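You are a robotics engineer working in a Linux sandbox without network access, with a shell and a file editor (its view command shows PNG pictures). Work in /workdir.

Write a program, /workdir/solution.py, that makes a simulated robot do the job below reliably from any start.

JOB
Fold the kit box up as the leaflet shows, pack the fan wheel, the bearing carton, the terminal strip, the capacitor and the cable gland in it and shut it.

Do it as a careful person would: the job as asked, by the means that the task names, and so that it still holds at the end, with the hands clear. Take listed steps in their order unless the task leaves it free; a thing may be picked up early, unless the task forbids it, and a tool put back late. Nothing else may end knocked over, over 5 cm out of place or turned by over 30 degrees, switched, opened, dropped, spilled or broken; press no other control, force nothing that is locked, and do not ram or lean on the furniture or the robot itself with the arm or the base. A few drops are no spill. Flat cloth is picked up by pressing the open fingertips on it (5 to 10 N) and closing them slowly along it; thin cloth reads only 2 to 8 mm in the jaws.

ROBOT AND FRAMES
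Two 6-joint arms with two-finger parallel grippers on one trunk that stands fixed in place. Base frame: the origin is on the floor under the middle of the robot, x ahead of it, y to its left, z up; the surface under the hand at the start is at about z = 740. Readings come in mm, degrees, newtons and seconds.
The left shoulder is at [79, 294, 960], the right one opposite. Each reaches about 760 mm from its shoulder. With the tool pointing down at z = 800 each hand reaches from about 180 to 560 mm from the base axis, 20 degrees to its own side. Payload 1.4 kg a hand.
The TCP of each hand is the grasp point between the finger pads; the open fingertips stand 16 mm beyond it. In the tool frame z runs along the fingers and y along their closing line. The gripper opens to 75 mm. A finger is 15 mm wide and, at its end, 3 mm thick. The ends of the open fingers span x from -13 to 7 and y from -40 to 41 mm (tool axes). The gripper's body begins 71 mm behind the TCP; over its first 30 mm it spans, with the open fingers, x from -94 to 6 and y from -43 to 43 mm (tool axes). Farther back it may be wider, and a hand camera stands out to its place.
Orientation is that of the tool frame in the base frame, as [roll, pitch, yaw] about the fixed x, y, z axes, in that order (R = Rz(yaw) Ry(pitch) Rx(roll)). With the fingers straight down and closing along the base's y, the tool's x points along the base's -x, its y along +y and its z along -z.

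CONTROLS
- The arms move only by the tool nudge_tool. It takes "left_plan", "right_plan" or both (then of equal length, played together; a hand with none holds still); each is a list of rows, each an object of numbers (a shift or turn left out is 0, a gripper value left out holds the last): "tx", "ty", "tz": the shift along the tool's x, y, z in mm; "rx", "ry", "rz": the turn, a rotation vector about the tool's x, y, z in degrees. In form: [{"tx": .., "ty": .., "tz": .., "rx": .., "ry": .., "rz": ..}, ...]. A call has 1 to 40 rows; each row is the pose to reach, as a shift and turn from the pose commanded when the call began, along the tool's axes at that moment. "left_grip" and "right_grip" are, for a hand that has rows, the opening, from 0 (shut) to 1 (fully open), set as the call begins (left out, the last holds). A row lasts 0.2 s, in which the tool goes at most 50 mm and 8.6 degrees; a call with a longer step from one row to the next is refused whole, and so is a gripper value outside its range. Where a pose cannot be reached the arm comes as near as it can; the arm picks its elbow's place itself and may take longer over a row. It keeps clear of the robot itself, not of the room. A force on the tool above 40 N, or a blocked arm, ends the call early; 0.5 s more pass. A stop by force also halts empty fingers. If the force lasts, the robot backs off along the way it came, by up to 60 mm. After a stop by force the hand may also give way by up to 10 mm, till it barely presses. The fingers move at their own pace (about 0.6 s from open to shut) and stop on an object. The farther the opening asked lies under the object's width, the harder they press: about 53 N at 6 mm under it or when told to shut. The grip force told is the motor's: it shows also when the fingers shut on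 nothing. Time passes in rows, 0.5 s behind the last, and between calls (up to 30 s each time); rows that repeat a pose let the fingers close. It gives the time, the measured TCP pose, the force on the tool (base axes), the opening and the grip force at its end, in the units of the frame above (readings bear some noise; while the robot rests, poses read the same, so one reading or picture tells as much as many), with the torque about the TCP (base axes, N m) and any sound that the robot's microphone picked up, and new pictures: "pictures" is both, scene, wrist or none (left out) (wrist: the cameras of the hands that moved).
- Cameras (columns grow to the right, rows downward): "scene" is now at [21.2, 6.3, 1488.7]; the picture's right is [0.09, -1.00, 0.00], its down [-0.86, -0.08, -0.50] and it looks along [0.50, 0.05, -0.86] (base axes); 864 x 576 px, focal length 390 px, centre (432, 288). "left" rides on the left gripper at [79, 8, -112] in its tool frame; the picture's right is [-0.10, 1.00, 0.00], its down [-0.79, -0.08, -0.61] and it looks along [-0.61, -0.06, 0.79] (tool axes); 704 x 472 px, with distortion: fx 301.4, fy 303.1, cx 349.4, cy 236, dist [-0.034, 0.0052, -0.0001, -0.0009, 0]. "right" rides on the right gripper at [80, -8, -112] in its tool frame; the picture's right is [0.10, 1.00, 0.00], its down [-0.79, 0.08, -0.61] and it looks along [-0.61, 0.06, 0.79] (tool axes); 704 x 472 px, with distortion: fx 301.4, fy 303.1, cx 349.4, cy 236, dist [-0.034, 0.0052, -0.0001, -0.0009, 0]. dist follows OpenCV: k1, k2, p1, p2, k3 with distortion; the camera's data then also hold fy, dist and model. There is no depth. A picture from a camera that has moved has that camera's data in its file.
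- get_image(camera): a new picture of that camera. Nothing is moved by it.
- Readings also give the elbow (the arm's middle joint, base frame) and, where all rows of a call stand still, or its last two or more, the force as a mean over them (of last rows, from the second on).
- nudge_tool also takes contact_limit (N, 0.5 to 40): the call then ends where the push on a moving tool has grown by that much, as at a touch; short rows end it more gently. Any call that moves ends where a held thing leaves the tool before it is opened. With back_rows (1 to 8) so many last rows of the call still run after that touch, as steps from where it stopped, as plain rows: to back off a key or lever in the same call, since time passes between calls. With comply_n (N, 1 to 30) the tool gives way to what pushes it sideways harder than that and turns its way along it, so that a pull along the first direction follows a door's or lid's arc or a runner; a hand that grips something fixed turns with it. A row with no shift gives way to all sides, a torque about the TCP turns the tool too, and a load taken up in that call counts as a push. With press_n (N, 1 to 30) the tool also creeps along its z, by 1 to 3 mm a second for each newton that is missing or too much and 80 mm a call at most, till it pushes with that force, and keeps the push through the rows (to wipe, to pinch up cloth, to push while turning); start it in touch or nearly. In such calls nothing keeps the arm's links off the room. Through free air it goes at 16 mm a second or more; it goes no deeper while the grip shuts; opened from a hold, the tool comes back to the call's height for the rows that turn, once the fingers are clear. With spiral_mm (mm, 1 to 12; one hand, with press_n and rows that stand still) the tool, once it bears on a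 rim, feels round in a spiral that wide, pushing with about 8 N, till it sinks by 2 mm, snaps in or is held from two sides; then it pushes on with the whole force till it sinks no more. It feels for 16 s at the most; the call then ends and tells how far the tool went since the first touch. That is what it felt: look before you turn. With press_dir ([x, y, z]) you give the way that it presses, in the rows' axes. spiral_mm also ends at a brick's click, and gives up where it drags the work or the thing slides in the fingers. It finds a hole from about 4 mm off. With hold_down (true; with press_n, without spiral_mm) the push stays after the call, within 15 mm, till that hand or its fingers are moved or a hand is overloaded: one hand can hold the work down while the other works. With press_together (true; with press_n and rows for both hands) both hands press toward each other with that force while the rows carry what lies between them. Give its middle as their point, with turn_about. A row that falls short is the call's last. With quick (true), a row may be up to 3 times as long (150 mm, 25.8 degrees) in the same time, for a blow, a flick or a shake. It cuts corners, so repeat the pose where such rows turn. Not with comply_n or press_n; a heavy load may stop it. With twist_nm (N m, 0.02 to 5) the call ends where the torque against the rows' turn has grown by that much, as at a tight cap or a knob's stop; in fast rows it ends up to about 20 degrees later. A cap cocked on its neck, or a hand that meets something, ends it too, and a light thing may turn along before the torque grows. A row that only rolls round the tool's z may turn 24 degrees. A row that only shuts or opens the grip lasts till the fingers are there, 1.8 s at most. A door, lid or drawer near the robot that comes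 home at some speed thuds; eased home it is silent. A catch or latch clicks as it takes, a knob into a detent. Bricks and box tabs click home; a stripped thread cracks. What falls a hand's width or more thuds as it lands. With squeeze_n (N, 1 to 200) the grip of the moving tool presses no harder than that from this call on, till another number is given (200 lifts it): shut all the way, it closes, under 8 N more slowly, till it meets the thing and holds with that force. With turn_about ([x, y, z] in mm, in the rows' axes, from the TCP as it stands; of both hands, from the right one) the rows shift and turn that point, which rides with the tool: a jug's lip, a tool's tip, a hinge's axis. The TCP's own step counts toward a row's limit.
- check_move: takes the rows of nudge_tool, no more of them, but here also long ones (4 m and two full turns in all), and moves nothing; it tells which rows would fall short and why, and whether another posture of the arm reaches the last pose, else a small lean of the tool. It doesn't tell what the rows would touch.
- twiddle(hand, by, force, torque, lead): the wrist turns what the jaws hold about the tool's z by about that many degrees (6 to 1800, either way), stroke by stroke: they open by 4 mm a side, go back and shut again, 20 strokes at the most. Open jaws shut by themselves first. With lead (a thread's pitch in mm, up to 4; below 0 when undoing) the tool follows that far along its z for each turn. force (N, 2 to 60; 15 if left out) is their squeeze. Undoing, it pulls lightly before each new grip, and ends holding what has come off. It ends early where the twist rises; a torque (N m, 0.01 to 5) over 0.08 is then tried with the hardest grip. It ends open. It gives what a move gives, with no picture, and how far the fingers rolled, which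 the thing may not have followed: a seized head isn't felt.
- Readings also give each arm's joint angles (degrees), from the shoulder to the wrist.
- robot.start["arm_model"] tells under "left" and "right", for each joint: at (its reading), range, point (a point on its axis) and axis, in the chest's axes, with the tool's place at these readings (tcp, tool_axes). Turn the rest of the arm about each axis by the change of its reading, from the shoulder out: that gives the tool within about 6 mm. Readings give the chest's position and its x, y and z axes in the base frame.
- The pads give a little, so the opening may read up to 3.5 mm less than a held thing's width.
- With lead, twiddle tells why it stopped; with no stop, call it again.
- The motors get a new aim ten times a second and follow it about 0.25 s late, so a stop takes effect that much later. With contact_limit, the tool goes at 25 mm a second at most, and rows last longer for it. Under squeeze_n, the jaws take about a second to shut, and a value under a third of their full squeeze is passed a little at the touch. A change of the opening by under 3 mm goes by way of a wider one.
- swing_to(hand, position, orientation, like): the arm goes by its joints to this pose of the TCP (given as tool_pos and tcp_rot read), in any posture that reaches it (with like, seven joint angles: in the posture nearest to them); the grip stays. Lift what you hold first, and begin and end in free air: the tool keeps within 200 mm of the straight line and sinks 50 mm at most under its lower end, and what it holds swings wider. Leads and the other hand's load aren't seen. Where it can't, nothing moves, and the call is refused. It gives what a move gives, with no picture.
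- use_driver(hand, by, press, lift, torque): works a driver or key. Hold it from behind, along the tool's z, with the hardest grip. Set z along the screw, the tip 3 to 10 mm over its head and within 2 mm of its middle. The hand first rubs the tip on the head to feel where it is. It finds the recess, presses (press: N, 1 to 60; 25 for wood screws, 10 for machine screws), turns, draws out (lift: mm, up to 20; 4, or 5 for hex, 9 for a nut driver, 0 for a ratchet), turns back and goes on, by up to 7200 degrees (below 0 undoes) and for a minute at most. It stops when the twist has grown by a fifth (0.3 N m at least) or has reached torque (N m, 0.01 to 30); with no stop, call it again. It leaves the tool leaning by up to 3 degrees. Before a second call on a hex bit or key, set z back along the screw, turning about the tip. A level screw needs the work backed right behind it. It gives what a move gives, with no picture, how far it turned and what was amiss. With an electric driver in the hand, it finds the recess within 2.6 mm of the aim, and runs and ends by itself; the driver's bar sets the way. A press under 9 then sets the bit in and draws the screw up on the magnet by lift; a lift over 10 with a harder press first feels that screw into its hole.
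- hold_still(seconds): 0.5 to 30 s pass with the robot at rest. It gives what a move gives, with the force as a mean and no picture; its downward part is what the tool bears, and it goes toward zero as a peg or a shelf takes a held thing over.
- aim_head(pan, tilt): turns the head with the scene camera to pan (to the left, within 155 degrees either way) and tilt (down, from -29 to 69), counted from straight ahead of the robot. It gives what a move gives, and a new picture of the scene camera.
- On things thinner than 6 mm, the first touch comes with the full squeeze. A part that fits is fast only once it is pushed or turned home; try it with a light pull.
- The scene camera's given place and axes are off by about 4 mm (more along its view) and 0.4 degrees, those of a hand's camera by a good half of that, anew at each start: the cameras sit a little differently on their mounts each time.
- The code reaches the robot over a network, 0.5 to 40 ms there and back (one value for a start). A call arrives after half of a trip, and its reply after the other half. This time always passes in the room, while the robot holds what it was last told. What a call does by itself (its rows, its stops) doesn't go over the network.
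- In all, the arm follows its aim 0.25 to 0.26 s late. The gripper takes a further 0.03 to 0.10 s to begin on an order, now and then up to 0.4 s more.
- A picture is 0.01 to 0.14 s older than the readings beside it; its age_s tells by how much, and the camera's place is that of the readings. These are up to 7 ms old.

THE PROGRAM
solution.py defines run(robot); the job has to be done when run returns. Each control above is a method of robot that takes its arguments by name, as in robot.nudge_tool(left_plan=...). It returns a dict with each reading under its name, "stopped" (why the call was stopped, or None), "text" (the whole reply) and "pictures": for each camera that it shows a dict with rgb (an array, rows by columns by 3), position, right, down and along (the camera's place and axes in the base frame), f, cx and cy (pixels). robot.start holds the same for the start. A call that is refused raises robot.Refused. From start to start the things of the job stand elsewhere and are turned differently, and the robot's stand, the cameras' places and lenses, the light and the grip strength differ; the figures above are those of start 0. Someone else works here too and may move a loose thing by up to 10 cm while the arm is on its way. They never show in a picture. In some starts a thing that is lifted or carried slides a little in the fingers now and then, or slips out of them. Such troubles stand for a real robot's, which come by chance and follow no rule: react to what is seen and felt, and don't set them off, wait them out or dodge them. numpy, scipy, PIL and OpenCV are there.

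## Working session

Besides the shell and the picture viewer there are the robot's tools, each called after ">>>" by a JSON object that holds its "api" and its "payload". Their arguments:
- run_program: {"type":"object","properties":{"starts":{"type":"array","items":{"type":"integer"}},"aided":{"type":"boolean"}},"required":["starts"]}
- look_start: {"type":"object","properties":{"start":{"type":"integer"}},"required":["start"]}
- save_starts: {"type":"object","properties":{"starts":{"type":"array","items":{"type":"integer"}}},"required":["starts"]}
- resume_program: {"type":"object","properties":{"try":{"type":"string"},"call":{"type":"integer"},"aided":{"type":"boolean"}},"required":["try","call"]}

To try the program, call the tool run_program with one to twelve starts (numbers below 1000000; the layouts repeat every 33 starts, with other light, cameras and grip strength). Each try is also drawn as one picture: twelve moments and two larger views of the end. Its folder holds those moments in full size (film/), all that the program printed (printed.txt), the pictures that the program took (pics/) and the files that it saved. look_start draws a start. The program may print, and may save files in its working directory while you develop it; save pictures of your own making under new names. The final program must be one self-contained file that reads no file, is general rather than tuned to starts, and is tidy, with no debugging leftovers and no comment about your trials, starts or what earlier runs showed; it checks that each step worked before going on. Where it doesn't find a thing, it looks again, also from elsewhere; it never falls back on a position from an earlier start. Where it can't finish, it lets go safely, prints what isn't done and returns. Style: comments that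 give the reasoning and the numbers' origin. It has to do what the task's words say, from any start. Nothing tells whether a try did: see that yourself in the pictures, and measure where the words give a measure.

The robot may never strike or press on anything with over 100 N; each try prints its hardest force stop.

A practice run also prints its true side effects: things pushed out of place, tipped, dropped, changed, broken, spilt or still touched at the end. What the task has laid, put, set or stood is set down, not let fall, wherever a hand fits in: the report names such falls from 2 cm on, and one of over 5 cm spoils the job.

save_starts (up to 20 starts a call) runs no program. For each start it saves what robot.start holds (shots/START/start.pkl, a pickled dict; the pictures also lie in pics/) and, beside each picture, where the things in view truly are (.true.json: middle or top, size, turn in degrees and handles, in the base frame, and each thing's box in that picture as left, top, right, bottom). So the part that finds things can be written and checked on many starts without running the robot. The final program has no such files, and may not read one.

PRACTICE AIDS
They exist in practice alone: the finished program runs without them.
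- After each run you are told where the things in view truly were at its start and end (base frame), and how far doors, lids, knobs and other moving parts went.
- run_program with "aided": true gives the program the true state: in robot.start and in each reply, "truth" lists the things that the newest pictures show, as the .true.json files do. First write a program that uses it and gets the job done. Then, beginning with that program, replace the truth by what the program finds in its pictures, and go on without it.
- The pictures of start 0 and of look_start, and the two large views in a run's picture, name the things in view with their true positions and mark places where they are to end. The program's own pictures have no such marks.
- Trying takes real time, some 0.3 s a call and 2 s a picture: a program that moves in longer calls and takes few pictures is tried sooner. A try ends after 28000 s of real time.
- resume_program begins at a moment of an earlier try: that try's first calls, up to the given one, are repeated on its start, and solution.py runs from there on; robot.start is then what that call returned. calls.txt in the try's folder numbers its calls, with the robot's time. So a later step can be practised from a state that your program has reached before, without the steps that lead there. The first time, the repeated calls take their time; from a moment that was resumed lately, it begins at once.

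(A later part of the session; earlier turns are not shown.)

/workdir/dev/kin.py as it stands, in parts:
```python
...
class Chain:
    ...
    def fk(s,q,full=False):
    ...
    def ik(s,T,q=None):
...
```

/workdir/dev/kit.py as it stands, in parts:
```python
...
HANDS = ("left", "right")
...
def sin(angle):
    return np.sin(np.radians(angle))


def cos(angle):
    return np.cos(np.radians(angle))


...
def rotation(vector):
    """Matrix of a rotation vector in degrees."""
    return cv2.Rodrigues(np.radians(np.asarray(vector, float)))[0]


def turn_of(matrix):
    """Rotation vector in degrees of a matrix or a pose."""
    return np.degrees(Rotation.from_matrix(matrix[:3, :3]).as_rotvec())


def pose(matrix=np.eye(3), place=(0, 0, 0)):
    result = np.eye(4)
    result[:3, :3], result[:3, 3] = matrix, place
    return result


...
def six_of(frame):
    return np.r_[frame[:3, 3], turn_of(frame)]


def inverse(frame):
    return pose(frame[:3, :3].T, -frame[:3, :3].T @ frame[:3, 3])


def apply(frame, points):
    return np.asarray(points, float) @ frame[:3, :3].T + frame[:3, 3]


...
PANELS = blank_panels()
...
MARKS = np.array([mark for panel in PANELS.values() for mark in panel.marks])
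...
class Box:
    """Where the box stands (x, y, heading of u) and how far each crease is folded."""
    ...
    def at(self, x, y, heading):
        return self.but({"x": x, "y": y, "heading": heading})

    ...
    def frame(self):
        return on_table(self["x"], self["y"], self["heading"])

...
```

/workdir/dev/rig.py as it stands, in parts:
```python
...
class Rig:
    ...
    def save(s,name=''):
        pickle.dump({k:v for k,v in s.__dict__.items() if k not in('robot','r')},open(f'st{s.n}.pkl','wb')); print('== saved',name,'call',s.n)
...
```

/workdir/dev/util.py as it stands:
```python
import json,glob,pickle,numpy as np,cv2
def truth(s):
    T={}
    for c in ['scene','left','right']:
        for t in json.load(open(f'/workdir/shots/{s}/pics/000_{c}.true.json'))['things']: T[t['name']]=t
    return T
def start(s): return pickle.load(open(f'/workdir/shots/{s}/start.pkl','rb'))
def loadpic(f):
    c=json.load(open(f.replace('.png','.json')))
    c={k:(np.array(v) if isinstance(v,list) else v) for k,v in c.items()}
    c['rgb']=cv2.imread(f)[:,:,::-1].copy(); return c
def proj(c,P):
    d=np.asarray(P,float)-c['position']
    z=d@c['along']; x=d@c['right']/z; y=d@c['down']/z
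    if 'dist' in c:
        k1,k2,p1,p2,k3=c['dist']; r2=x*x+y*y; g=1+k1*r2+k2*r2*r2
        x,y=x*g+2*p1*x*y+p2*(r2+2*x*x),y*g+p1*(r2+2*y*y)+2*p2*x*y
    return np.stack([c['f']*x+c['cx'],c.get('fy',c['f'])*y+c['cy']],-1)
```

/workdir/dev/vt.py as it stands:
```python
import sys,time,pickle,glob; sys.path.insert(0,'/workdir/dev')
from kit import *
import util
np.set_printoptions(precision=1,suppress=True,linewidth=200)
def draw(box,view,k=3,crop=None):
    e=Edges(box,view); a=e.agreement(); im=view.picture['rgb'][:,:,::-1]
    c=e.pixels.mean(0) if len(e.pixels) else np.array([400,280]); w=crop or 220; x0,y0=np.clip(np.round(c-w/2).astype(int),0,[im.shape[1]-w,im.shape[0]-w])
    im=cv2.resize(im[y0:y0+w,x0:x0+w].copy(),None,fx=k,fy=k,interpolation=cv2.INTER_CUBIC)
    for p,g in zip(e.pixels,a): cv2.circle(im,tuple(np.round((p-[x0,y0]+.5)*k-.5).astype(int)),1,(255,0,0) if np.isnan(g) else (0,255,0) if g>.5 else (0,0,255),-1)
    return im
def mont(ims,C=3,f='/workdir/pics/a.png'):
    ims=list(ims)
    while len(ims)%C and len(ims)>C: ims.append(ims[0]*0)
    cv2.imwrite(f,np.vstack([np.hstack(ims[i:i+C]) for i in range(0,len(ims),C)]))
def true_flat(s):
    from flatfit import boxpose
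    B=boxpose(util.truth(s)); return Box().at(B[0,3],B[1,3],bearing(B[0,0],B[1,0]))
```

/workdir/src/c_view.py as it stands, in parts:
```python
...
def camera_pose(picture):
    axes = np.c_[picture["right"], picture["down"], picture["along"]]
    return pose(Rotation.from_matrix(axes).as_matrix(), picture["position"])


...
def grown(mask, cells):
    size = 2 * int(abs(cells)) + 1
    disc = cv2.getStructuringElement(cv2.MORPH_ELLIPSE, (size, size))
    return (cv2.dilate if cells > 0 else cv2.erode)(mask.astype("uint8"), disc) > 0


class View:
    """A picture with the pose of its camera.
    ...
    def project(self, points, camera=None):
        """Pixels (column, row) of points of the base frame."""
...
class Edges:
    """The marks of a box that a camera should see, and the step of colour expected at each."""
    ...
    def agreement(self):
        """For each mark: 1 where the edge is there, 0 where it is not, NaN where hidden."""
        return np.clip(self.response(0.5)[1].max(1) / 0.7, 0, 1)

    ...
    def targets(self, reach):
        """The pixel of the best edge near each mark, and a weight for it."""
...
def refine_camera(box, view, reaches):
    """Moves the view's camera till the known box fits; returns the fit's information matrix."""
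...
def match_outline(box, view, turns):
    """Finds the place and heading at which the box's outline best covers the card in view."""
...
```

>>> {"api": "run_program", "payload": {"starts": [2,24,13,29,8], "aided": true}}

```text
start 2: the program ran to its end; ended at 81 s after 129 calls; force stops 0; side effects: none; picture: runs/072_start2/film.png
truly, at the start (base frame, mm): kit box middle [417.0, -13.0, 741.0], turned -98.0 degrees; fan wheel middle [566.0, -423.0, 749.0], turned -169.0 degrees; kit box inside top [418.0, -13.0, 743.0], turned -98.0 degrees; bearing carton middle [265.0, 294.0, 748.0], turned 178.0 degrees; terminal strip middle [558.0, 206.0, 751.0], turned -131.0 degrees; capacitor middle [339.0, 214.0, 749.0], turned 88.0 degrees; cable gland middle [454.0, -399.0, 751.0], turned 80.0 degrees; kit box right front ear middle [307.0, -133.0, 741.0], turned to -0.0 degrees (shut 90.0, open 0.0); kit box left front ear middle [344.0, 132.0, 741.0], turned to -0.0 degrees (shut 90.0, open 0.0); kit box right side middle [398.0, -146.0, 741.0], turned to 0.0 degrees (shut 90.0, open 0.0); kit box front wall middle [328.0, -1.0, 741.0], turned to -0.0 degrees (shut 90.0, open 0.0); kit box wall top middle [303.0, 3.0, 741.0], turned to -0.0 degrees (shut 90.0, open 0.0); kit box inner wall middle [277.0, 6.0, 741.0], turned to -0.0 degrees (shut 90.0, open 0.0); kit box left side middle [435.0, 120.0, 741.0], turned to 0.0 degrees (shut 90.0, open 0.0); kit box right back ear middle [486.0, -158.0, 741.0], turned to 0.0 degrees (shut 90.0, open 0.0); kit box left back ear middle [523.0, 108.0, 741.0], turned to 0.0 degrees (shut 90.0, open 0.0)
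truly, at the end (base frame, mm): kit box middle [417.0, -13.0, 741.0], turned -98.0 degrees; fan wheel middle [566.0, -423.0, 749.0], turned -169.0 degrees; kit box inside top [418.0, -13.0, 743.0], turned -98.0 degrees; bearing carton middle [265.0, 294.0, 748.0], turned 178.0 degrees; terminal strip middle [558.0, 206.0, 751.0], turned -131.0 degrees; capacitor middle [339.0, 214.0, 749.0], turned 88.0 degrees; cable gland middle [454.0, -399.0, 751.0], turned 80.0 degrees; kit box left front ear middle [344.0, 132.0, 741.0], turned to -0.0 degrees (shut 90.0, open 0.0); kit box right front ear middle [307.0, -133.0, 741.0], turned to -0.0 degrees (shut 90.0, open 0.0); kit box right side middle [398.0, -146.0, 741.0], turned to 0.0 degrees (shut 90.0, open 0.0); kit box right back ear middle [486.0, -158.0, 741.0], turned to 0.0 degrees (shut 90.0, open 0.0); kit box left side middle [435.0, 120.0, 741.0], turned to 0.0 degrees (shut 90.0, open 0.0)
truly, parts that move: kit box right front ear turns from 90 (shut) to 0 (open) degrees: -0 at the start, -0 to -0 on the way, -0 at the end; kit box left front ear turns from 90 (shut) to 0 (open) degrees: -0 at the start, -0 to -0 on the way, -0 at the end; kit box right side turns from 90 (shut) to 0 (open) degrees: 0 at the start, 0 to 0 on the way, 0 at the end; kit box front wall turns from 90 (shut) to 0 (open) degrees: -0 at the start, -0 to -0 on the way, -0 at the end; kit box wall top turns from 90 (shut) to 0 (open) degrees: -0 at the start, -0 to -0 on the way, -0 at the end; kit box inner wall turns from 90 (shut) to 0 (open) degrees: -0 at the start, -0 to -0 on the way, -0 at the end; kit box left side turns from 90 (shut) to 0 (open) degrees: 0 at the start, 0 to 0 on the way, 0 at the end; kit box right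 back ear turns from 90 (shut) to 0 (open) degrees: 0 at the start, 0 to 0 on the way, 0 at the end
4  box(417,-13,-8)
69  box(417,-13,-8)

start 24: the program ran to its end; ended at 83 s after 129 calls; force stops 0; side effects: none; picture: runs/072_start24/film.png
truly, at the start (base frame, mm): kit box middle [432.0, -49.0, 741.0], turned -102.0 degrees; fan wheel middle [413.0, -278.0, 749.0], turned 116.0 degrees; kit box inside top [434.0, -49.0, 743.0], turned -102.0 degrees; bearing carton middle [393.0, 166.0, 748.0], turned -161.0 degrees; terminal strip middle [513.0, 188.0, 751.0], turned -127.0 degrees; capacitor middle [420.0, 260.0, 749.0], turned -102.0 degrees; cable gland middle [552.0, -279.0, 751.0], turned 13.0 degrees; kit box left front ear middle [371.0, 101.0, 741.0], turned to -0.0 degrees (shut 90.0, open 0.0); kit box left side middle [460.0, 82.0, 741.0], turned to 0.0 degrees (shut 90.0, open 0.0); kit box wall top middle [319.0, -25.0, 741.0], turned to -0.0 degrees (shut 90.0, open 0.0); kit box inner wall middle [295.0, -19.0, 741.0], turned to -0.0 degrees (shut 90.0, open 0.0); kit box front wall middle [345.0, -30.0, 741.0], turned to -0.0 degrees (shut 90.0, open 0.0); kit box left back ear middle [547.0, 63.0, 741.0], turned to 0.0 degrees (shut 90.0, open 0.0); kit box back wall middle [519.0, -68.0, 741.0], turned to -0.0 degrees (shut 90.0, open 0.0); kit box left lid wing middle [630.0, 35.0, 741.0], turned to 0.0 degrees (shut 90.0, open 0.0); kit box right front ear middle [314.0, -161.0, 741.0], turned to -0.0 degrees (shut 90.0, open 0.0)
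truly, at the end (base frame, mm): kit box middle [432.0, -49.0, 741.0], turned -102.0 degrees; fan wheel middle [413.0, -278.0, 749.0], turned 116.0 degrees; kit box inside top [434.0, -49.0, 743.0], turned -102.0 degrees; bearing carton middle [393.0, 166.0, 748.0], turned -161.0 degrees; terminal strip middle [513.0, 188.0, 751.0], turned -127.0 degrees; capacitor middle [420.0, 260.0, 749.0], turned -102.0 degrees; cable gland middle [552.0, -279.0, 751.0], turned 13.0 degrees; kit box right side middle [404.0, -180.0, 741.0], turned to 0.0 degrees (shut 90.0, open 0.0); kit box right front ear middle [314.0, -161.0, 741.0], turned to -0.0 degrees (shut 90.0, open 0.0); kit box right back ear middle [490.0, -199.0, 741.0], turned to 0.0 degrees (shut 90.0, open 0.0)
truly, parts that move: kit box left front ear turns from 90 (shut) to 0 (open) degrees: -0 at the start, -0 to -0 on the way, -0 at the end; kit box left side turns from 90 (shut) to 0 (open) degrees: 0 at the start, 0 to 0 on the way, 0 at the end; kit box wall top turns from 90 (shut) to 0 (open) degrees: -0 at the start, -0 to -0 on the way, -0 at the end; kit box inner wall turns from 90 (shut) to 0 (open) degrees: -0 at the start, -0 to -0 on the way, -0 at the end; kit box front wall turns from 90 (shut) to 0 (open) degrees: -0 at the start, -0 to -0 on the way, -0 at the end; kit box left back ear turns from 90 (shut) to 0 (open) degrees: 0 at the start, 0 to 0 on the way, 0 at the end; kit box back wall turns from 90 (shut) to 0 (open) degrees: -0 at the start, -0 to -0 on the way, -0 at the end; kit box left lid wing turns from 90 (shut) to 0 (open) degrees: 0 at the start, 0 to 0 on the way, 0 at the end
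4  box(432,-49,-12)
69  box(432,-49,-12)

start 13: the program ran to its end; ended at 84 s after 129 calls; force stops 0; side effects: none; picture: runs/072_start13/film.png
truly, at the start (base frame, mm): kit box middle [341.0, -155.0, 741.0], turned -83.0 degrees; fan wheel middle [306.0, -420.0, 749.0], turned 16.0 degrees; kit box inside top [343.0, -154.0, 743.0], turned -83.0 degrees; bearing carton middle [313.0, 191.0, 748.0], turned 171.0 degrees; terminal strip middle [456.0, 133.0, 751.0], turned -78.0 degrees; capacitor middle [602.0, 232.0, 749.0], turned 37.0 degrees; cable gland middle [564.0, -403.0, 751.0], turned 164.0 degrees; kit box right front ear middle [267.0, -299.0, 741.0], turned to -0.0 degrees (shut 90.0, open 0.0); kit box right side middle [358.0, -288.0, 741.0], turned to 0.0 degrees (shut 90.0, open 0.0); kit box right back ear middle [446.0, -277.0, 741.0], turned to 0.0 degrees (shut 90.0, open 0.0)
truly, at the end (base frame, mm): kit box middle [341.0, -155.0, 741.0], turned -83.0 degrees; fan wheel middle [306.0, -420.0, 749.0], turned 16.0 degrees; kit box inside top [343.0, -154.0, 743.0], turned -83.0 degrees; bearing carton middle [313.0, 191.0, 748.0], turned 171.0 degrees; terminal strip middle [456.0, 133.0, 751.0], turned -78.0 degrees; capacitor middle [602.0, 232.0, 749.0], turned 37.0 degrees; cable gland middle [564.0, -403.0, 751.0], turned 164.0 degrees; kit box right front ear middle [267.0, -299.0, 741.0], turned to -0.0 degrees (shut 90.0, open 0.0); kit box right side middle [358.0, -288.0, 741.0], turned to 0.0 degrees (shut 90.0, open 0.0); kit box right back ear middle [446.0, -277.0, 741.0], turned to 0.0 degrees (shut 90.0, open 0.0); kit box front wall middle [253.0, -166.0, 741.0], turned to -0.0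 degrees (shut 90.0, open 0.0); kit box wall top middle [227.0, -169.0, 741.0], turned to -0.0 degrees (shut 90.0, open 0.0); kit box right lid wing middle [531.0, -256.0, 741.0], turned to 0.0 degrees (shut 90.0, open 0.0); kit box inner wall middle [202.0, -172.0, 741.0], turned to -0.0 degrees (shut 90.0, open 0.0); kit box back wall middle [430.0, -144.0, 741.0], turned to -0.0 degrees (shut 90.0, open 0.0)
truly, parts that move: kit box right front ear turns from 90 (shut) to 0 (open) degrees: -0 at the start, -0 to -0 on the way, -0 at the end; kit box right side turns from 90 (shut) to 0 (open) degrees: 0 at the start, 0 to 0 on the way, 0 at the end; kit box right back ear turns from 90 (shut) to 0 (open) degrees: 0 at the start, 0 to 0 on the way, 0 at the end; kit box front wall turns from 90 (shut) to 0 (open) degrees: -0 at the start, -0 to -0 on the way, -0 at the end; kit box right lid wing turns from 90 (shut) to 0 (open) degrees: 0 at the start, 0 to 0 on the way, 0 at the end; kit box wall top turns from 90 (shut) to 0 (open) degrees: -0 at the start, -0 to -0 on the way, -0 at the end; kit box inner wall turns from 90 (shut) to 0 (open) degrees: -0 at the start, -0 to -0 on the way, -0 at the end; kit box back wall turns from 90 (shut) to 0 (open) degrees: -0 at the start, -0 to -0 on the way, -0 at the end
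4  box(341,-155,7)
69  box(341,-155,7)

start 29: the program ran to its end; ended at 79 s after 129 calls; force stops 0; side effects: none; picture: runs/072_start29/film.png
truly, at the start (base frame, mm): kit box middle [472.0, 4.0, 741.0], turned -67.0 degrees; fan wheel middle [605.0, -213.0, 749.0], turned -41.0 degrees; kit box inside top [473.0, 5.0, 743.0], turned -67.0 degrees; bearing carton middle [563.0, 271.0, 748.0], turned -74.0 degrees; terminal strip middle [450.0, 233.0, 751.0], turned 74.0 degrees; capacitor middle [635.0, 277.0, 749.0], turned -20.0 degrees; cable gland middle [582.0, -288.0, 751.0], turned -49.0 degrees; kit box right front ear middle [439.0, -155.0, 741.0], turned to -0.0 degrees (shut 90.0, open 0.0)
truly, at the end (base frame, mm): kit box middle [472.0, 4.0, 741.0], turned -67.0 degrees; fan wheel middle [605.0, -213.0, 749.0], turned -41.0 degrees; kit box inside top [473.0, 5.0, 743.0], turned -67.0 degrees; bearing carton middle [563.0, 271.0, 748.0], turned -74.0 degrees; terminal strip middle [450.0, 233.0, 751.0], turned 74.0 degrees; capacitor middle [635.0, 277.0, 749.0], turned -20.0 degrees; cable gland middle [582.0, -288.0, 751.0], turned -49.0 degrees; kit box right front ear middle [439.0, -155.0, 741.0], turned to -0.0 degrees (shut 90.0, open 0.0); kit box left side middle [420.0, 128.0, 741.0], turned to 0.0 degrees (shut 90.0, open 0.0); kit box left back ear middle [501.0, 162.0, 741.0], turned to 0.0 degrees (shut 90.0, open 0.0)
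truly, parts that move: kit box right front ear turns from 90 (shut) to 0 (open) degrees: -0 at the start, -0 to -0 on the way, -0 at the end; kit box left side turns from 90 (shut) to 0 (open) degrees: 0 at the start, 0 to 0 on the way, 0 at the end; kit box left back ear turns from 90 (shut) to 0 (open) degrees: 0 at the start, 0 to 0 on the way, 0 at the end; kit box left front ear turns from 90 (shut) to 0 (open) degrees: -0 at the start, -0 to -0 on the way, -0 at the end; kit box left lid wing turns from 90 (shut) to 0 (open) degrees: 0 at the start, 0 to 0 on the way, 0 at the end; kit box front wall turns from 90 (shut) to 0 (open) degrees: -0 at the start, -0 to -0 on the way, -0 at the end; kit box wall top turns from 90 (shut) to 0 (open) degrees: -0 at the start, -0 to -0 on the way, -0 at the end; kit box back wall turns from 90 (shut) to 0 (open) degrees: -0 at the start, -0 to -0 on the way, -0 at the end
4  box(472,4,23)
69  box(472,4,23)

start 8: the program ran to its end; ended at 86 s after 129 calls; force stops 0; side effects: none; picture: runs/072_start8/film.png
truly, at the start (base frame, mm): kit box middle [370.0, -112.0, 741.0], turned -71.0 degrees; fan wheel middle [465.0, -326.0, 749.0], turned -102.0 degrees; kit box inside top [372.0, -112.0, 743.0], turned -71.0 degrees; bearing carton middle [442.0, 190.0, 748.0], turned -155.0 degrees; terminal strip middle [250.0, 243.0, 751.0], turned -145.0 degrees; capacitor middle [335.0, 188.0, 749.0], turned 94.0 degrees; cable gland middle [385.0, -307.0, 751.0], turned 81.0 degrees; kit box left side middle [326.0, 15.0, 741.0], turned to 0.0 degrees (shut 90.0, open 0.0); kit box left back ear middle [410.0, 43.0, 741.0], turned to 0.0 degrees (shut 90.0, open 0.0); kit box left front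 ear middle [239.0, -16.0, 741.0], turned to -0.0 degrees (shut 90.0, open 0.0); kit box front wall middle [286.0, -141.0, 741.0], turned to -0.0 degrees (shut 90.0, open 0.0); kit box wall top middle [261.0, -150.0, 741.0], turned to -0.0 degrees (shut 90.0, open 0.0); kit box inner wall middle [237.0, -158.0, 741.0], turned to -0.0 degrees (shut 90.0, open 0.0); kit box left lid wing middle [496.0, 62.0, 741.0], turned to 0.0 degrees (shut 90.0, open 0.0); kit box right front ear middle [327.0, -269.0, 741.0], turned to -0.0 degrees (shut 90.0, open 0.0); kit box right side middle [414.0, -239.0, 741.0], turned to 0.0 degrees (shut 90.0, open 0.0)
truly, at the end (base frame, mm): kit box middle [370.0, -112.0, 741.0], turned -71.0 degrees; fan wheel middle [465.0, -326.0, 749.0], turned -102.0 degrees; kit box inside top [372.0, -112.0, 743.0], turned -71.0 degrees; bearing carton middle [442.0, 190.0, 748.0], turned -155.0 degrees; terminal strip middle [250.0, 243.0, 751.0], turned -145.0 degrees; capacitor middle [335.0, 188.0, 749.0], turned 94.0 degrees; cable gland middle [385.0, -307.0, 751.0], turned 81.0 degrees; kit box right front ear middle [327.0, -269.0, 741.0], turned to -0.0 degrees (shut 90.0, open 0.0); kit box right side middle [414.0, -239.0, 741.0], turned to 0.0 degrees (shut 90.0, open 0.0); kit box inner wall middle [237.0, -158.0, 741.0], turned to -0.0 degrees (shut 90.0, open 0.0); kit box wall top middle [261.0, -150.0, 741.0], turned to -0.0 degrees (shut 90.0, open 0.0); kit box right back ear middle [498.0, -210.0, 741.0], turned to 0.0 degrees (shut 90.0, open 0.0); kit box front wall middle [286.0, -141.0, 741.0], turned to -0.0 degrees (shut 90.0, open 0.0)
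truly, parts that move: kit box left side turns from 90 (shut) to 0 (open) degrees: 0 at the start, 0 to 0 on the way, 0 at the end; kit box left back ear turns from 90 (shut) to 0 (open) degrees: 0 at the start, 0 to 0 on the way, 0 at the end; kit box left front ear turns from 90 (shut) to 0 (open) degrees: -0 at the start, -0 to -0 on the way, -0 at the end; kit box front wall turns from 90 (shut) to 0 (open) degrees: -0 at the start, -0 to -0 on the way, -0 at the end; kit box wall top turns from 90 (shut) to 0 (open) degrees: -0 at the start, -0 to -0 on the way, -0 at the end; kit box inner wall turns from 90 (shut) to 0 (open) degrees: -0 at the start, -0 to -0 on the way, -0 at the end; kit box left lid wing turns from 90 (shut) to 0 (open) degrees: 0 at the start, 0 to 0 on the way, 0 at the end; kit box right front ear turns from 90 (shut) to 0 (open) degrees: -0 at the start, -0 to -0 on the way, -0 at the end
4  box(370,-112,19)
69  box(370,-112,19)
```

```bash
cd /workdir; ls runs | tail -5
```

```text
072_start13
072_start2
072_start24
072_start29
072_start8
```

```bash
cd /workdir; cat > dev/calfit1.py <<'E'
exec(open('/workdir/dev/vt.py').read())
def locate(box,view):
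    seen=match_outline(box,view,np.arange(-9,10,3))
    view.camera=box.frame@inverse(seen.frame)@view.camera
    info=refine_camera(box,view,(20,14,9,6,4,2,2)); a=Edges(box,view).agreement()
    return info,np.nanmean(a),np.isfinite(a).sum()
if __name__=='__main__':
  for s in map(int,sys.argv[1:]):
    st,b1,b0,scene,out=pickle.load(open(f'/workdir/runs/072_start{s}/cal.pkl','rb'))
    box=Box().at(*b0['centre'][:2],b0['yaw']+90); res=[]; t=time.time()
    for h,T,r,pic in out:
        v=View(pic,camera_pose(pic)); c0=v.camera.copy(); info,ag,n=locate(box,v)
        res.append(dict(h=h,T=T,r=r,c0=c0,c=v.camera,info=info,ag=ag,n=n))
    print(s,b0['centre'],b0['yaw'],time.time()-t,' '.join('%.2f'%x['ag'] for x in res))
    pickle.dump((st['arm_model'],st['chest position'],box.values,res),open(f'/workdir/dev/calres{s}.pkl','wb'))
E
python dev/calfit1.py 2 24 13 & python dev/calfit1.py 29 8; wait
```

```text
29 [472.0, 4.0, 741.0] -67.0 22.959409475326538 0.92 0.91 0.90 0.89 0.90 0.88 0.85 0.89 0.88 0.91 0.89 0.88 0.91 0.89 0.89 0.88 0.90 0.90 0.91 0.90 0.90 0.88 0.90 0.91 0.94 0.91 0.90 0.92 0.91 0.43 0.95 0.94 0.91 0.95 0.95 0.93 0.97 0.95 0.96 0.95 0.93 0.96 0.93 0.95 0.95 0.97 0.95 0.95 0.93 0.93 0.97 0.95 0.97 0.99 0.96 0.97 0.96 0.92 0.95 0.96
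8 [370.0, -112.0, 741.0] -71.0 20.913127899169922 0.89 0.91 0.92 0.90 0.91 0.90 0.91 0.89 0.50 0.89 0.89 0.88 0.87 0.28 0.90 0.40 0.91 0.37 0.89 0.48 0.92 0.90 0.89 0.91 0.91 0.90 0.87 0.92 0.89 0.90 0.89 0.83 0.87 0.87 0.85 0.86 0.87 0.90 0.87 0.88 0.87 0.87 0.87 0.87 0.82 0.86 0.88 0.88 0.87 0.86 0.19 0.88 0.87 0.82 0.88 0.87 0.88 0.89 0.88 0.87
2 [417.0, -13.0, 741.0] -98.0 22.389703273773193 0.99 0.99 0.96 0.98 0.97 0.98 0.98 0.99 0.98 0.98 0.99 0.98 0.98 0.98 0.99 0.97 0.98 0.99 0.99 0.96 0.98 0.94 0.98 0.99 0.98 0.86 0.97 0.98 0.98 0.98 0.98 0.98 0.96 0.84 0.95 0.90 0.95 0.97 0.94 0.98 0.97 0.98 0.97 0.98 0.98 0.97 0.97 0.96 0.96 0.96 0.97 0.58 0.98 0.98 0.99 0.97 0.97 0.98 0.54 0.98
24 [432.0, -49.0, 741.0] -102.0 19.058242321014404 0.96 0.98 0.96 0.97 0.96 0.92 0.94 0.98 0.97 0.97 0.98 0.97 0.94 0.96 0.96 0.96 0.91 0.98 0.99 0.97 0.96 0.98 0.99 0.98 0.98 0.94 0.97 0.97 0.96 0.99 0.95 0.93 0.95 0.95 0.96 0.94 0.95 0.96 0.95 0.96 0.96 0.96 0.96 0.95 0.96 0.93 0.97 0.97 0.96 0.97 0.97 0.97 0.97 0.96 0.98 0.96 0.95 0.94 0.96 0.97
13 [341.0, -155.0, 741.0] -83.0 17.97556471824646 0.99 0.96 0.98 0.89 0.95 0.97 0.97 0.96 0.96 0.97 0.95 0.94 0.89 0.98 0.98 0.96 0.98 0.97 0.95 0.98 0.98 0.99 0.96 0.97 0.53 0.96 0.95 0.98 0.97 0.99 0.89 0.92 0.96 0.94 0.91 0.95 0.97 0.94 0.99 0.95 0.99 0.95 0.92 0.99 0.99 0.95 0.97 0.96 0.97 0.96 0.97 0.97 0.95 0.97 0.99 0.98 0.99 0.96 0.94 0.99
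```

```bash
cd /workdir; cat > dev/calfit2.py <<'E'
exec(open('/workdir/dev/vt.py').read())
from kin import Chain,J
from scipy.spatial.transform import Rotation as Rot
def load(s,h):
    am,chest,bv,res=pickle.load(open(f'/workdir/dev/calres{s}.pkl','rb')); C=Chain(am[h],np.array(chest)); D=[]
    for x in res:
        if x['h']!=h or x['ag']<.8: continue
        r=x['r']; q=np.array(r[h+'_joint angles'])[J]; M=pose(Rot.from_euler('xyz',r[h+'_tcp_rot'],degrees=True).as_matrix(),r[h+'_tool_pos'])
        q,e=C.ik(M,q); mount=inverse(M)@x['c0']; T,P,A=C.fk(q,True); qc,_=C.ik(x['T'],q)
        true=x['c']@inverse(mount); d=np.r_[true[:3,3]-M[:3,3],turn_of(true@inverse(M))]
        # maps a base-frame twist at the tcp to camera-frame twist
        Rc=x['c'][:3,:3]; l=x['c'][:3,3]-true[:3,3]; K=np.zeros((6,6)); K[:3,:3]=Rc.T; K[3:,3:]=Rc.T; K[:3,3:]=Rc.T@np.cross(np.eye(3),l).T*np.pi/180
        cov=np.linalg.inv(K.T@x['info']@K)*.5**2
        D.append(dict(q=q,qc=qc,M=M,P=P,A=A,d=d,cov=cov,true=true,r=r))
    return C,D
def col(x,a,p): return np.r_[np.cross(a,x['M'][:3,3]-p)*np.pi/180,a]
def feats(x,kinds,C):
    F=[];S=[];N=[]; M=x['M']; jc=[col(x,x['A'][i],x['P'][i]) for i in range(6)]
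    def add(f,s,n): F.append(f);S.append(s);N.append(n)
    if 'off' in kinds:
        for i in range(6): add(jc[i],2,'o%d'%i)
    if 'base' in kinds:
        for e in np.eye(3): add(np.r_[e,0,0,0],2,'bt'); add(col(x,e,[420,0,740]),.5,'br')
    if 'tool' in kinds:
        for e in M[:3,:3].T: add(np.r_[e,0,0,0],2,'tt'); add(np.r_[0,0,0,e],.4,'tr')
    W=x['P'][5]; E=x['P'][2]
    g=lambda i,p:np.cross(x['A'][i],p-x['P'][i])@[0,0,-1]
    com=M[:3,3]-M[:3,2]*90
    if 'flex' in kinds:
        for i in range(6): add(jc[i]*g(i,com)/300,2,'f%d'%i)
        for i in range(2): add(jc[i]*g(i,E)/300,2,'fe%d'%i)
    if 'gain' in kinds:
        for i in range(6): add(jc[i]*(x['q'][i]-[10,10,90,40,90,0][i])/60,.5,'g%d'%i)
    if 'sin' in kinds:
        for i in range(6): add(jc[i]*sin(x['q'][i]),1,'s%d'%i); add(jc[i]*cos(x['q'][i]),1,'c%d'%i)
    if 'sin2' in kinds:
        for i in range(6): add(jc[i]*sin(2*x['q'][i]),.5,'s%d'%i); add(jc[i]*cos(2*x['q'][i]),.5,'c%d'%i)
    if 'back' in kinds:
        for i in range(6): add(jc[i]*np.tanh(g(i,com)/10),.5,'b%d'%i)
    if 'lag' in kinds:
        for i in range(6): add(jc[i]*np.sign(x['qc'][i]-x['q'][i]),.5,'l%d'%i)
    if 'link' in kinds:
        for i in range(6):
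            R=C.linkR(x['q'],i)
            for e in R.T: add(np.r_[e,0,0,0],1,'lt%d'%i); add(col(x,e,x['P'][i]),.4,'lr%d'%i)
    return np.array(F).T,np.array(S),N
def linkR(s,q,i):
    R=np.eye(3)
    for k in range(i): R=R@rotation(s.ax[k]*(q[k]-s.q0[k]))
    return R
Chain.linkR=linkR
def fit(C,D,kinds,show=False,floor=.5):
    X=[feats(x,kinds,C) for x in D]; S=X[0][1]; Hs=[];bs=[]
    for (F,_,_),x in zip(X,D):
        W=np.linalg.inv(x['cov']+np.diag([floor**2]*3+[(floor/4)**2]*3)); Hs.append(F.T@W@F); bs.append(F.T@W@x['d'])
    Ht=sum(Hs)+np.diag(1/S**2.); bt=sum(bs); p=np.linalg.solve(Ht,bt)
    loo=np.array([x['d']-F@np.linalg.solve(Ht-Hi,bt-bi) for (F,_,_),x,Hi,bi in zip(X,D,Hs,bs)])
    if show: print(' '.join('%s=%.2f'%z for z in zip(X[0][2],p)))
    return np.sqrt((loo[:,:3]**2).sum(1).mean()),np.sqrt((loo[:,3:]**2).sum(1).mean()),loo
if __name__=='__main__':
    DD={(s,h):load(s,h) for s in (2,24,13,29,8) for h in HANDS}
    print('raw',*['%.1f/%.1f'%tuple(np.sqrt([np.mean([(x['d'][a:a+3]**2).sum() for x in D]) for a in (0,3)])) for C,D in DD.values()])
    print('meas',*['%.1f'%np.sqrt(np.median([np.trace(x['cov'][:3,:3]) for x in D])) for C,D in DD.values()])
    for k in ('off base','off base tool','off base tool flex','off base tool flex gain','off base tool flex sin','off base tool flex sin sin2','off base tool flex back','off base tool flex lag','off base tool flex link','off base tool flex link sin back lag'):
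        print(*['%.1f/%.2f'%fit(C,D,k.split())[:2] for C,D in DD.values()],k)
E
python dev/calfit2.py
```

```text
raw 10.0/2.2 5.7/4.5 6.0/1.5 11.6/4.2 10.2/2.6 5.5/2.2 9.0/3.7 13.2/4.1 16.2/4.8 7.9/2.4
meas 0.5 0.8 0.6 0.9 0.7 0.7 0.6 0.8 0.6 0.7
4.5/0.67 3.1/0.66 3.8/0.64 3.9/0.63 8.7/1.04 2.9/0.64 3.3/0.61 10.5/2.04 8.5/1.12 4.6/0.61 off base
2.9/0.64 3.0/0.65 2.8/0.59 2.7/0.61 6.9/0.98 2.5/0.64 3.0/0.56 9.9/2.07 8.5/1.12 2.7/0.53 off base tool
3.0/0.60 2.8/0.57 2.8/0.59 2.5/0.61 7.0/0.99 2.6/0.65 2.9/0.51 10.4/2.04 8.4/1.16 2.8/0.52 off base tool flex
3.1/0.59 2.8/0.57 2.9/0.58 2.6/0.60 7.0/1.00 2.6/0.63 2.9/0.51 10.2/2.06 8.6/1.19 2.8/0.52 off base tool flex gain
3.1/0.59 2.9/0.56 2.9/0.60 2.7/0.60 7.0/1.00 2.6/0.62 2.9/0.50 9.6/2.10 9.6/1.45 2.8/0.50 off base tool flex sin
3.2/0.60 2.9/0.59 2.9/0.61 2.8/0.61 7.0/0.99 2.6/0.61 2.9/0.50 9.8/2.19 8.8/1.21 3.0/0.51 off base tool flex sin sin2
3.1/0.60 2.9/0.58 2.8/0.59 2.5/0.61 7.0/1.01 2.6/0.66 2.9/0.51 10.6/2.03 8.5/1.15 2.8/0.51 off base tool flex back
2.9/0.61 2.7/0.56 2.8/0.58 2.5/0.58 6.4/0.97 2.5/0.64 2.8/0.53 9.9/2.05 9.0/1.24 2.8/0.51 off base tool flex lag
3.1/0.60 2.8/0.58 2.9/0.60 2.5/0.62 6.9/1.03 2.6/0.64 2.9/0.49 10.7/2.10 8.9/1.16 2.7/0.53 off base tool flex link
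3.1/0.60 2.8/0.59 2.8/0.58 2.7/0.59 6.5/1.00 2.7/0.69 2.9/0.50 9.3/2.20 11.7/1.87 2.8/0.48 off base tool flex link sin back lag
```

```bash
cd /workdir; cat > dev/t.py <<'E'
from calfit2 import *
np.set_printoptions(precision=2)
for s,h in ((2,'left'),(24,'right'),(29,'left')):
    C,D=load(s,h); a,b,loo=fit(C,D,'off base tool flex'.split(),True)
    for x,r in list(zip(D,loo))[:14 if s==2 else 8]:
        Jm=np.array([col(x,x['A'][i],x['P'][i]) for i in range(6)]).T
        print(r.round(1),np.linalg.solve(Jm,r).round(1),(x['qc']-x['q']).round(1),x['q'].round())
E
cd dev; python t.py
```

```text
o0=-1.48 o1=0.93 o2=0.17 o3=0.76 o4=-2.21 o5=-0.42 bt=4.61 br=-0.03 bt=-1.36 br=-1.11 bt=6.76 br=-0.88 tt=4.37 tr=0.13 tt=1.08 tr=0.23 tt=1.80 tr=-0.02 f0=0.00 f1=-0.12 f2=0.21 f3=1.27 f4=1.47 f5=-0.09 fe0=0.00 fe1=0.26
[-0.3 -1.7 -0.2 -0.1 -0.4 -0.4] [ 0.3 -0.3  0.3 -0.5  0.  -0. ] [ 0.2  0.5 -0.1  0.4  0.2  0.1] [11. 29. 90. 68. 79. 32.]
[-3.  -1.4  0.5 -0.2 -0.  -0.2] [ 0.3 -0.5  0.8 -0.3 -0.1  0.1] [-0.4  0.4 -0.1 -0.1  0.1 -0.2] [31. 40. 80. 52. 92. 27.]
[-0.1 -0.4  0.4  0.2  0.3 -0.1] [ 0.1  0.3 -0.5  0.6  0.1  0. ] [-0.1 -0.3  0.2  0.1 -0.2  0. ] [ 28.  30. 101.  43.  73.  26.]
[-0.2 -0.6  1.5  0.3  0.1 -0. ] [ 0.2  0.2 -0.6  0.7  0.2  0.2] [ 0.1  0.3  0.   0.4  0.4 -0.2] [ 38.  10. 108.  52.  79.  16.]
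[-0.4  0.1 -5.6 -1.   0.2  0.2] [-0.4  0.2  1.1 -1.5 -0.9 -0.2] [-0.   0.2 -0.4  0.1  0.1 -0.1] [ 28.  26. 101.  50.  86. -11.]
[ 1.6  0.9 -2.5 -0.2 -0.1  0.2] [-0.3  0.4  0.1 -0.6 -0.2 -0.1] [ 0.2  0.  -0.3  0.3 -0.1  0.3] [  8.  26. 100.  59.  76.   8.]
[-3.2 -0.2  6.   0.5 -0.6  0.1] [ 0.5 -1.3  0.5  0.6  0.4  0.8] [ 0.1 -0.2 -0.1  0.1  0.1  0.1] [ 20.  26.  98.  79.  98. -26.]
[-0.8  0.4 -0.8 -0.3 -0.4  0.4] [-0.1 -0.4  0.7 -0.6 -0.1  0.4] [ 0.   0.4 -0.5  0.   0.3  0.2] [ 29.  31.  87.  67. 113. -16.]
[ 0.3  2.  -0.8  0.2  0.3  0.4] [-0.2  0.3 -0.3  0.3  0.1  0.1] [ 0.1 -0.4 -0.3  0.2 -0.3 -0.3] [ 16.  31.  77.  65.  92. -29.]
[-1.  -4.1  1.   0.6  0.1 -0.4] [ 0.6  1.2 -2.1  1.4  0.3  0.2] [-0.4  0.2 -0.1  0.4  0.1  0. ] [ 50.  38.  65.  79.  90. -62.]
[-0.2 -0.9 -0.5  0.2  0.  -0.1] [ 0.1  0.5 -0.7  0.4  0.1  0.1] [-0.1  0.7 -1.5  0.8  0.4  0.3] [ 48.  60.  39.  79. 114. -48.]
[1.5 0.7 0.  0.4 0.3 0.1] [-0.2  0.6 -1.1  0.9  0.  -0.1] [-0.1 -0.2 -0.1  0.3  0.3  0.1] [ 56.  50.  62.  63. 125. -42.]
[ 1.1 -2.6  2.4  1.8 -0.   0.4] [ 0.3  2.1 -3.1  3.9  1.   1.9] [ 0.1 -0.5  0.8 -0.3  0.7  0.1] [ 47.  48.  84.  65. 149.  -8.]
[ 0.2  0.9 -0.7  0.   0.  -0.1] [-0.1 -0.   0.2 -0.3 -0.  -0.3] [ 0.1 -0.3  0.2  0.1 -0.1  0.4] [ 38.  21. 116.  38. 121.  19.]
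o0=1.12 o1=-0.50 o2=0.44 o3=-2.43 o4=1.52 o5=2.55 bt=-7.88 br=0.09 bt=-4.65 br=-0.70 bt=2.29 br=-0.68 tt=2.53 tr=0.07 tt=1.64 tr=0.06 tt=-3.07 tr=0.05 f0=0.00 f1=0.28 f2=-0.76 f3=2.33 f4=1.74 f5=-1.15 fe0=0.00 fe1=0.36
[-0.8  0.9 -1.5  0.3 -0.1  0.1] [ 0.1 -0.2  0.6 -0.6 -0.3 -0.1] [-0.4  0.5 -0.1  0.2 -0.2 -0. ] [ 16.  33.  83.  68.  88. -23.]
[-2.3 -0.3 -2.4  0.5 -0.3 -0.3] [-0.  -0.5  1.3 -1.2 -0.3  0.3] [ 0.1 -0.4  0.4  0.1  0.3 -0.2] [ 26.  23. 110.  40. 103. -29.]
[ 0.9  1.1  1.2 -0.2  0.4  0.4] [ 0.   0.6 -1.1  1.  -0.1 -0.4] [-0.2  0.5 -0.6  0.4 -0.2 -0.2] [ 46.  32.  89.  60.  89. -39.]
[ 2.4 -0.7  0.8  0.4 -0.1  0.1] [-0.4 -0.3  0.1 -0.4 -0.1 -0.6] [-0.1  0.1  0.1  0.1  0.  -0.3] [ 55.  33.  93.  64. 112. -47.]
[-0.7  0.6  0.1 -0.5 -0.2 -0.4] [ 0.3  0.5 -0.4  0.5  0.6  0.9] [ 0.1 -0.4  0.4  0.   0.2 -0.4] [ 35.  16. 113.  46. 126. -59.]
[-1.3 -0.1 -0.4  0.  -0.4 -0.4] [ 0.  -0.6  1.  -0.8  0.   0.4] [ 0.   0.3 -0.3 -0.1 -0.1  0.2] [ 17.  35.  81.  70.  93. -52.]
[-2.9  1.7 -0.9  0.1 -0.4 -0.1] [ 0.5 -0.5  1.  -0.9  0.4  0.5] [-0.4 -0.4  0.5  0.2  0.3 -0.1] [ 40.  23.  94.  39.  90. -89.]
[ 1.7  0.1 -0.  -0.4  0.3  0.3] [-0.   0.7 -0.9  0.8  0.2 -0.4] [-0.  -0.2  0.2  0.  -0.1 -0. ] [ 31.  17. 111.  43.  86. -92.]
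o0=-1.05 o1=-0.58 o2=1.05 o3=-1.17 o4=-3.64 o5=-0.16 bt=-3.43 br=0.27 bt=2.84 br=-0.90 bt=-0.74 br=0.07 tt=2.19 tr=0.29 tt=0.01 tr=0.21 tt=-1.11 tr=0.01 f0=0.00 f1=0.49 f2=-1.19 f3=1.97 f4=1.70 f5=-0.03 fe0=0.00 fe1=0.07
[-0.9 -1.3 -0.3 -0.1 -0.3 -0. ] [ 0.2 -0.4  0.6 -0.6 -0.1  0.2] [-0.1  0.4  0.   0.3  0.1  0.1] [  8.  26. 100.  59.  75.   8.]
[-2.  -1.9 -0.8 -0.1 -0.   0.2] [ 0.4 -0.2  0.4 -0.4 -0.   0.6] [-0.1  0.3 -0.   0.   0.  -0.3] [ 28.  26. 101.  50.  86. -11.]
[1.  1.1 0.2 0.1 0.1 0. ] [-0.3  0.2 -0.2  0.3 -0.  -0.3] [-0.  -0.   0.3  0.4 -0.1  0.3] [ 38.  10. 108.  52.  79.  15.]
[-0.5  0.3 -4.2 -0.6 -0.4 -0. ] [-0.2 -0.1  1.3 -1.8 -0.4 -0.2] [-0.  -0.1 -0.3 -0.2 -0.4 -0.1] [ 28.  30. 102.  43.  73.  27.]
[-0.8  0.7 -1.6 -0.1 -0.1  0.3] [-0.  -0.3  0.9 -0.7  0.   0.3] [ 0.2  0.5 -0.7  0.4  0.2 -0. ] [31. 40. 80. 51. 92. 27.]
[-0.4  1.4 -2.3  0.  -0.4  0.3] [-0.2 -0.4  1.1 -1.   0.1  0.1] [ 0.3 -0.3  0.2  0.2 -0.2  0.1] [11. 30. 89. 68. 80. 32.]
[-0.1 -0.8  1.7  0.   0.2 -0.2] [ 0.1  0.1 -0.5  0.6 -0.  -0.1] [ 0.2  0.2  0.3 -0.1  0.3  0.2] [21. 30. 94. 65. 88. 57.]
[ 0.4  0.2  0.4  0.   0.3 -0.2] [-0.2  0.3 -0.4  0.4 -0.2 -0.3] [ 0.  -0.4  0.4  0.1  0.1  0.1] [ 40.  16. 110.  49.  94.  78.]
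```

```bash
cd /workdir/dev; cat > t.py <<'E'
from calfit2 import *
np.set_printoptions(precision=2)
st,b1,b0,scene,out=pickle.load(open(f'/workdir/runs/072_start2/cal.pkl','rb'))
for h,T,r,pic in out[:8]:
    M=pose(Rot.from_euler('xyz',r[h+'_tcp_rot'],degrees=True).as_matrix(),r[h+'_tool_pos']); print(six_of(inverse(M)@camera_pose(pic)),pic.get('age_s'),r['clock'])
print({k:v for k,v in pic.items() if k!='rgb'})
box=Box().at(*b0['centre'][:2],b0['yaw']+90); res=pickle.load(open('calres2.pkl','rb'))[3]
ims=[]
for i in (4,6):
    v=View(out[i][3],res[i]['c']); e=Edges(box,v); t,w=e.targets(2); d=((t-e.pixels)*e.normal).sum(1); im=cv2.resize(out[i][3]['rgb'][:,:,::-1].copy(),None,fx=1,fy=1)
    for p,n,x,ww in zip(e.pixels,e.normal,d,w):
        if ww: cv2.line(im,tuple(np.round(p).astype(int)),tuple(np.round(p+n*x*15).astype(int)),(0,0,255),1)
    ims.append(im); print(np.std(d[w>0]))
mont(ims,2)
E
python t.py; grep -n "nudge\|swing\|get_image" ../runs/006_start3/calls.txt | sed -n 5,12p | cut -c1-120
```

```text
[  79.79    8.15 -111.09  -28.34  -31.38   91.81] 0.038 9.6
[  80.04    7.66 -110.87  -28.32  -31.41   91.68] 0.048 10.5
[  79.65    7.86 -111.24  -28.29  -31.4    91.77] 0.031 11.6
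[  79.67    8.01 -111.24  -28.28  -31.49   91.81] 0.04 12.5
[  79.51    7.41 -111.15  -28.35  -31.46   91.75] 0.044 13.5
[  79.82    8.11 -111.3   -28.26  -31.45   91.78] 0.043 14.5
[  79.23    7.64 -111.19  -28.37  -31.5    91.74] 0.053 15.4
[  79.49    7.33 -111.54  -28.42  -31.52   91.72] 0.04 16.3
{'position': array([ 329.6,  216.1, 1025.2]), 'right': array([0.76, 0.55, 0.33]), 'down': array([ 0.42, -0.82,  0.39]), 'along': array([ 0.49, -0.16, -0.86]), 'f': 301.4, 'cx': 349.4, 'cy': 236.0, 'fy': 303.1, 'dist': array([-0.03,  0.01, -0.  , -0.  ,  0.  ]), 'model': 'radial', 'age_s': 0.04}
0.5783207076600912
0.2780119344774054
6:6 7.0 s swing_to
7:7 8.1 s nudge_tool
8:8 9.2 s swing_to
9:9 9.9 s nudge_tool
10:10 10.8 s swing_to
11:11 11.9 s nudge_tool
12:12 12.9 s swing_to
13:13 14.0 s nudge_tool
```

View /workdir/pics/a.png

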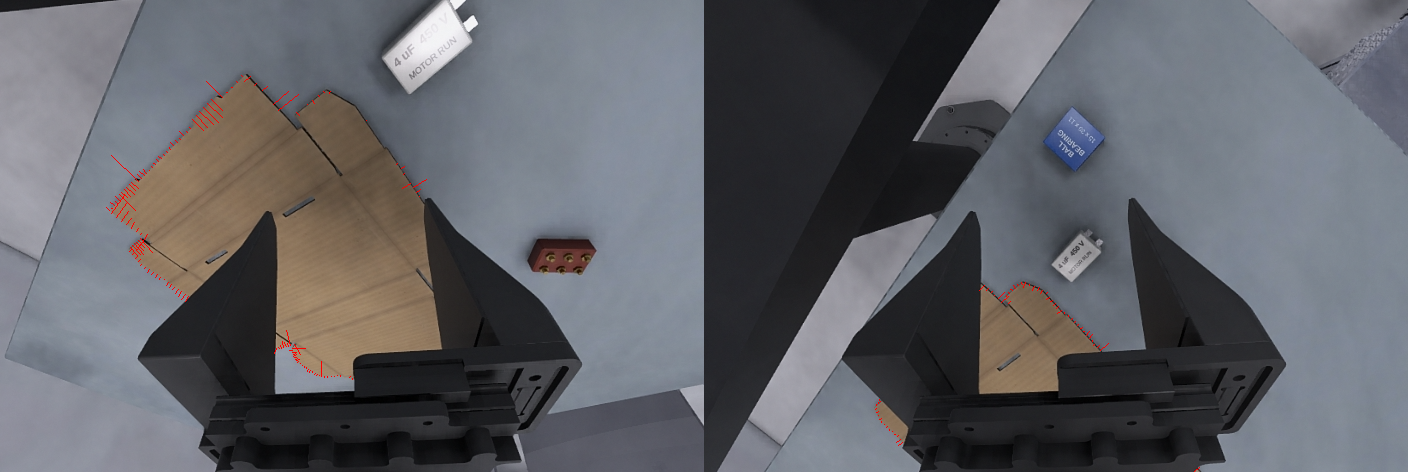

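```bash
cd /workdir/dev; cat > t.py <<'E'
exec(open('/workdir/dev/vt.py').read())
# mean rectified 'warm' image of the blank over all good hand pictures
G=.5; UU,VV=np.meshgrid(np.arange(-175,280,G),np.arange(-165,165,G),indexing='ij'); acc=np.zeros(UU.shape+(2,)); cnt=np.zeros(UU.shape)
for s in (2,24,13):
    st,b1,b0,scene,out=pickle.load(open(f'/workdir/runs/072_start{s}/cal.pkl','rb')); res=pickle.load(open(f'calres{s}.pkl','rb'))[3]; box=Box().at(*b0['centre'][:2],b0['yaw']+90)
    for o,x in zip(out,res):
        if x['ag']<.9 or x['n']<110: continue
        v=View(o[3],x['c']); P=apply(box.frame,np.stack([UU,VV,UU*0+2.],-1)); px=v.project(P).astype('float32'); d=v.camera[:3,3]-P; dist=np.linalg.norm(d,axis=2); w=(d[...,2]/dist)**6*(250/dist)**4
        im=cv2.remap(np.dstack([v.warm,v.light,grown(v.black,3)]).astype('float32'),px,None,cv2.INTER_LINEAR,borderValue=(0,0,1)); w=w*(im[...,2]<.01)
        acc+=im[...,:2]*w[...,None]; cnt+=w
M=(acc+acc[:,::-1])/(cnt+cnt[:,::-1]+1e-9)[...,None]; W=M[...,0]; np.save('blank_mean.npy',M)
from scipy.ndimage import map_coordinates as mc
for n,p in PANELS.items():
    if 'right' in n: continue
    o=[]
    for m in p.marks:
        if not m[6] or m[1]<0: continue
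        t=np.arange(-4,4.01,.1); L=np.array(m[:2])+t[:,None]*np.array(m[3:5]); y=mc(W,[(L[:,0]+175)/G,(L[:,1]+164.75)/G],order=1); a,b=y[:8].mean(),y[-8:].mean()
        o.append('(%d,%d)%+.1f'%(m[0],m[1],-4+8*np.mean(np.clip((y-b)/(a-b),0,1))) if a-b>.25 else '-')
    print(n,*o[::2])
im=np.clip(M[...,0]*400,0,255).astype('uint8')[:,330:]; im=cv2.cvtColor(cv2.resize(im.T[::-1],None,fx=1.5,fy=1.5),cv2.COLOR_GRAY2BGR)
for m in MARKS:
    if m[1]>0: cv2.circle(im,(int((m[0]+175)*3+.7),int((164.75-m[1])*3+.7)),1,(0,0,255) if m[6] else (255,0,0),-1)
cv2.imwrite('/workdir/pics/a.png',im)
E
python t.py
```

```text
floor
front wall - - - - -
wall top
inner wall (-121,107)+1.4 (-132,107)+0.8 (-142,107)+0.2 (-153,107)-0.3 (-162,104)+0.5 (-162,93)+0.5 (-162,81)+0.5 (-165,69)-0.0 (-165,59)-0.1 (-165,49)-0.1 (-162,37)+0.5 (-162,27)+0.5 (-162,17)+0.5 (-162,7)+0.5
back wall - - - - -
lid
flap (237,101)+0.8 (247,97)+0.8 (258,94)+0.8 (268,90)+0.8 (271,82)+0.5 (271,72)+0.6 (271,62)+0.6 (271,52)+0.6 (271,42)+0.6 (271,32)+0.6 (271,22)+0.6 (271,12)+0.6 (271,2)+0.6
left side (-60,156)+0.3 (-50,156)+0.4 (-40,156)+0.4 (-30,156)+0.4 (-20,156)+0.4 (-10,156)+0.4 (0,156)+0.5 (10,156)+0.4 (20,156)+0.4 (30,156)+0.5 (40,156)+0.5 (50,156)+0.5 (60,156)+0.3
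left front ear - - - - - (-115,115)+0.1 (-123,117)-0.3 (-123,127)-0.2 (-123,137)-0.2 (-121,146)-0.1 (-111,151)-0.1 (-101,155)+0.0 (-91,155)+0.1 (-81,155)+0.1 (-70,155)+0.0
left back ear - - - - - (115,117)-0.5 (115,127)-0.2 (115,137)-0.2 (112,146)+0.0 (103,151)-0.4 (94,155)+0.1 (82,155)+0.3 (71,155)+0.2
left wing (118,110)+0.7 (123,122)+0.1 (132,130)-0.1 (141,136)-0.0 (150,141)-0.1 (159,145)-0.2 (169,145)-0.1 (180,145)-0.1 (190,145)-0.0 (201,145)+0.0 (211,145)-0.1 (216,136)-0.2 (220,126)+0.5 (223,115)+1.1
```

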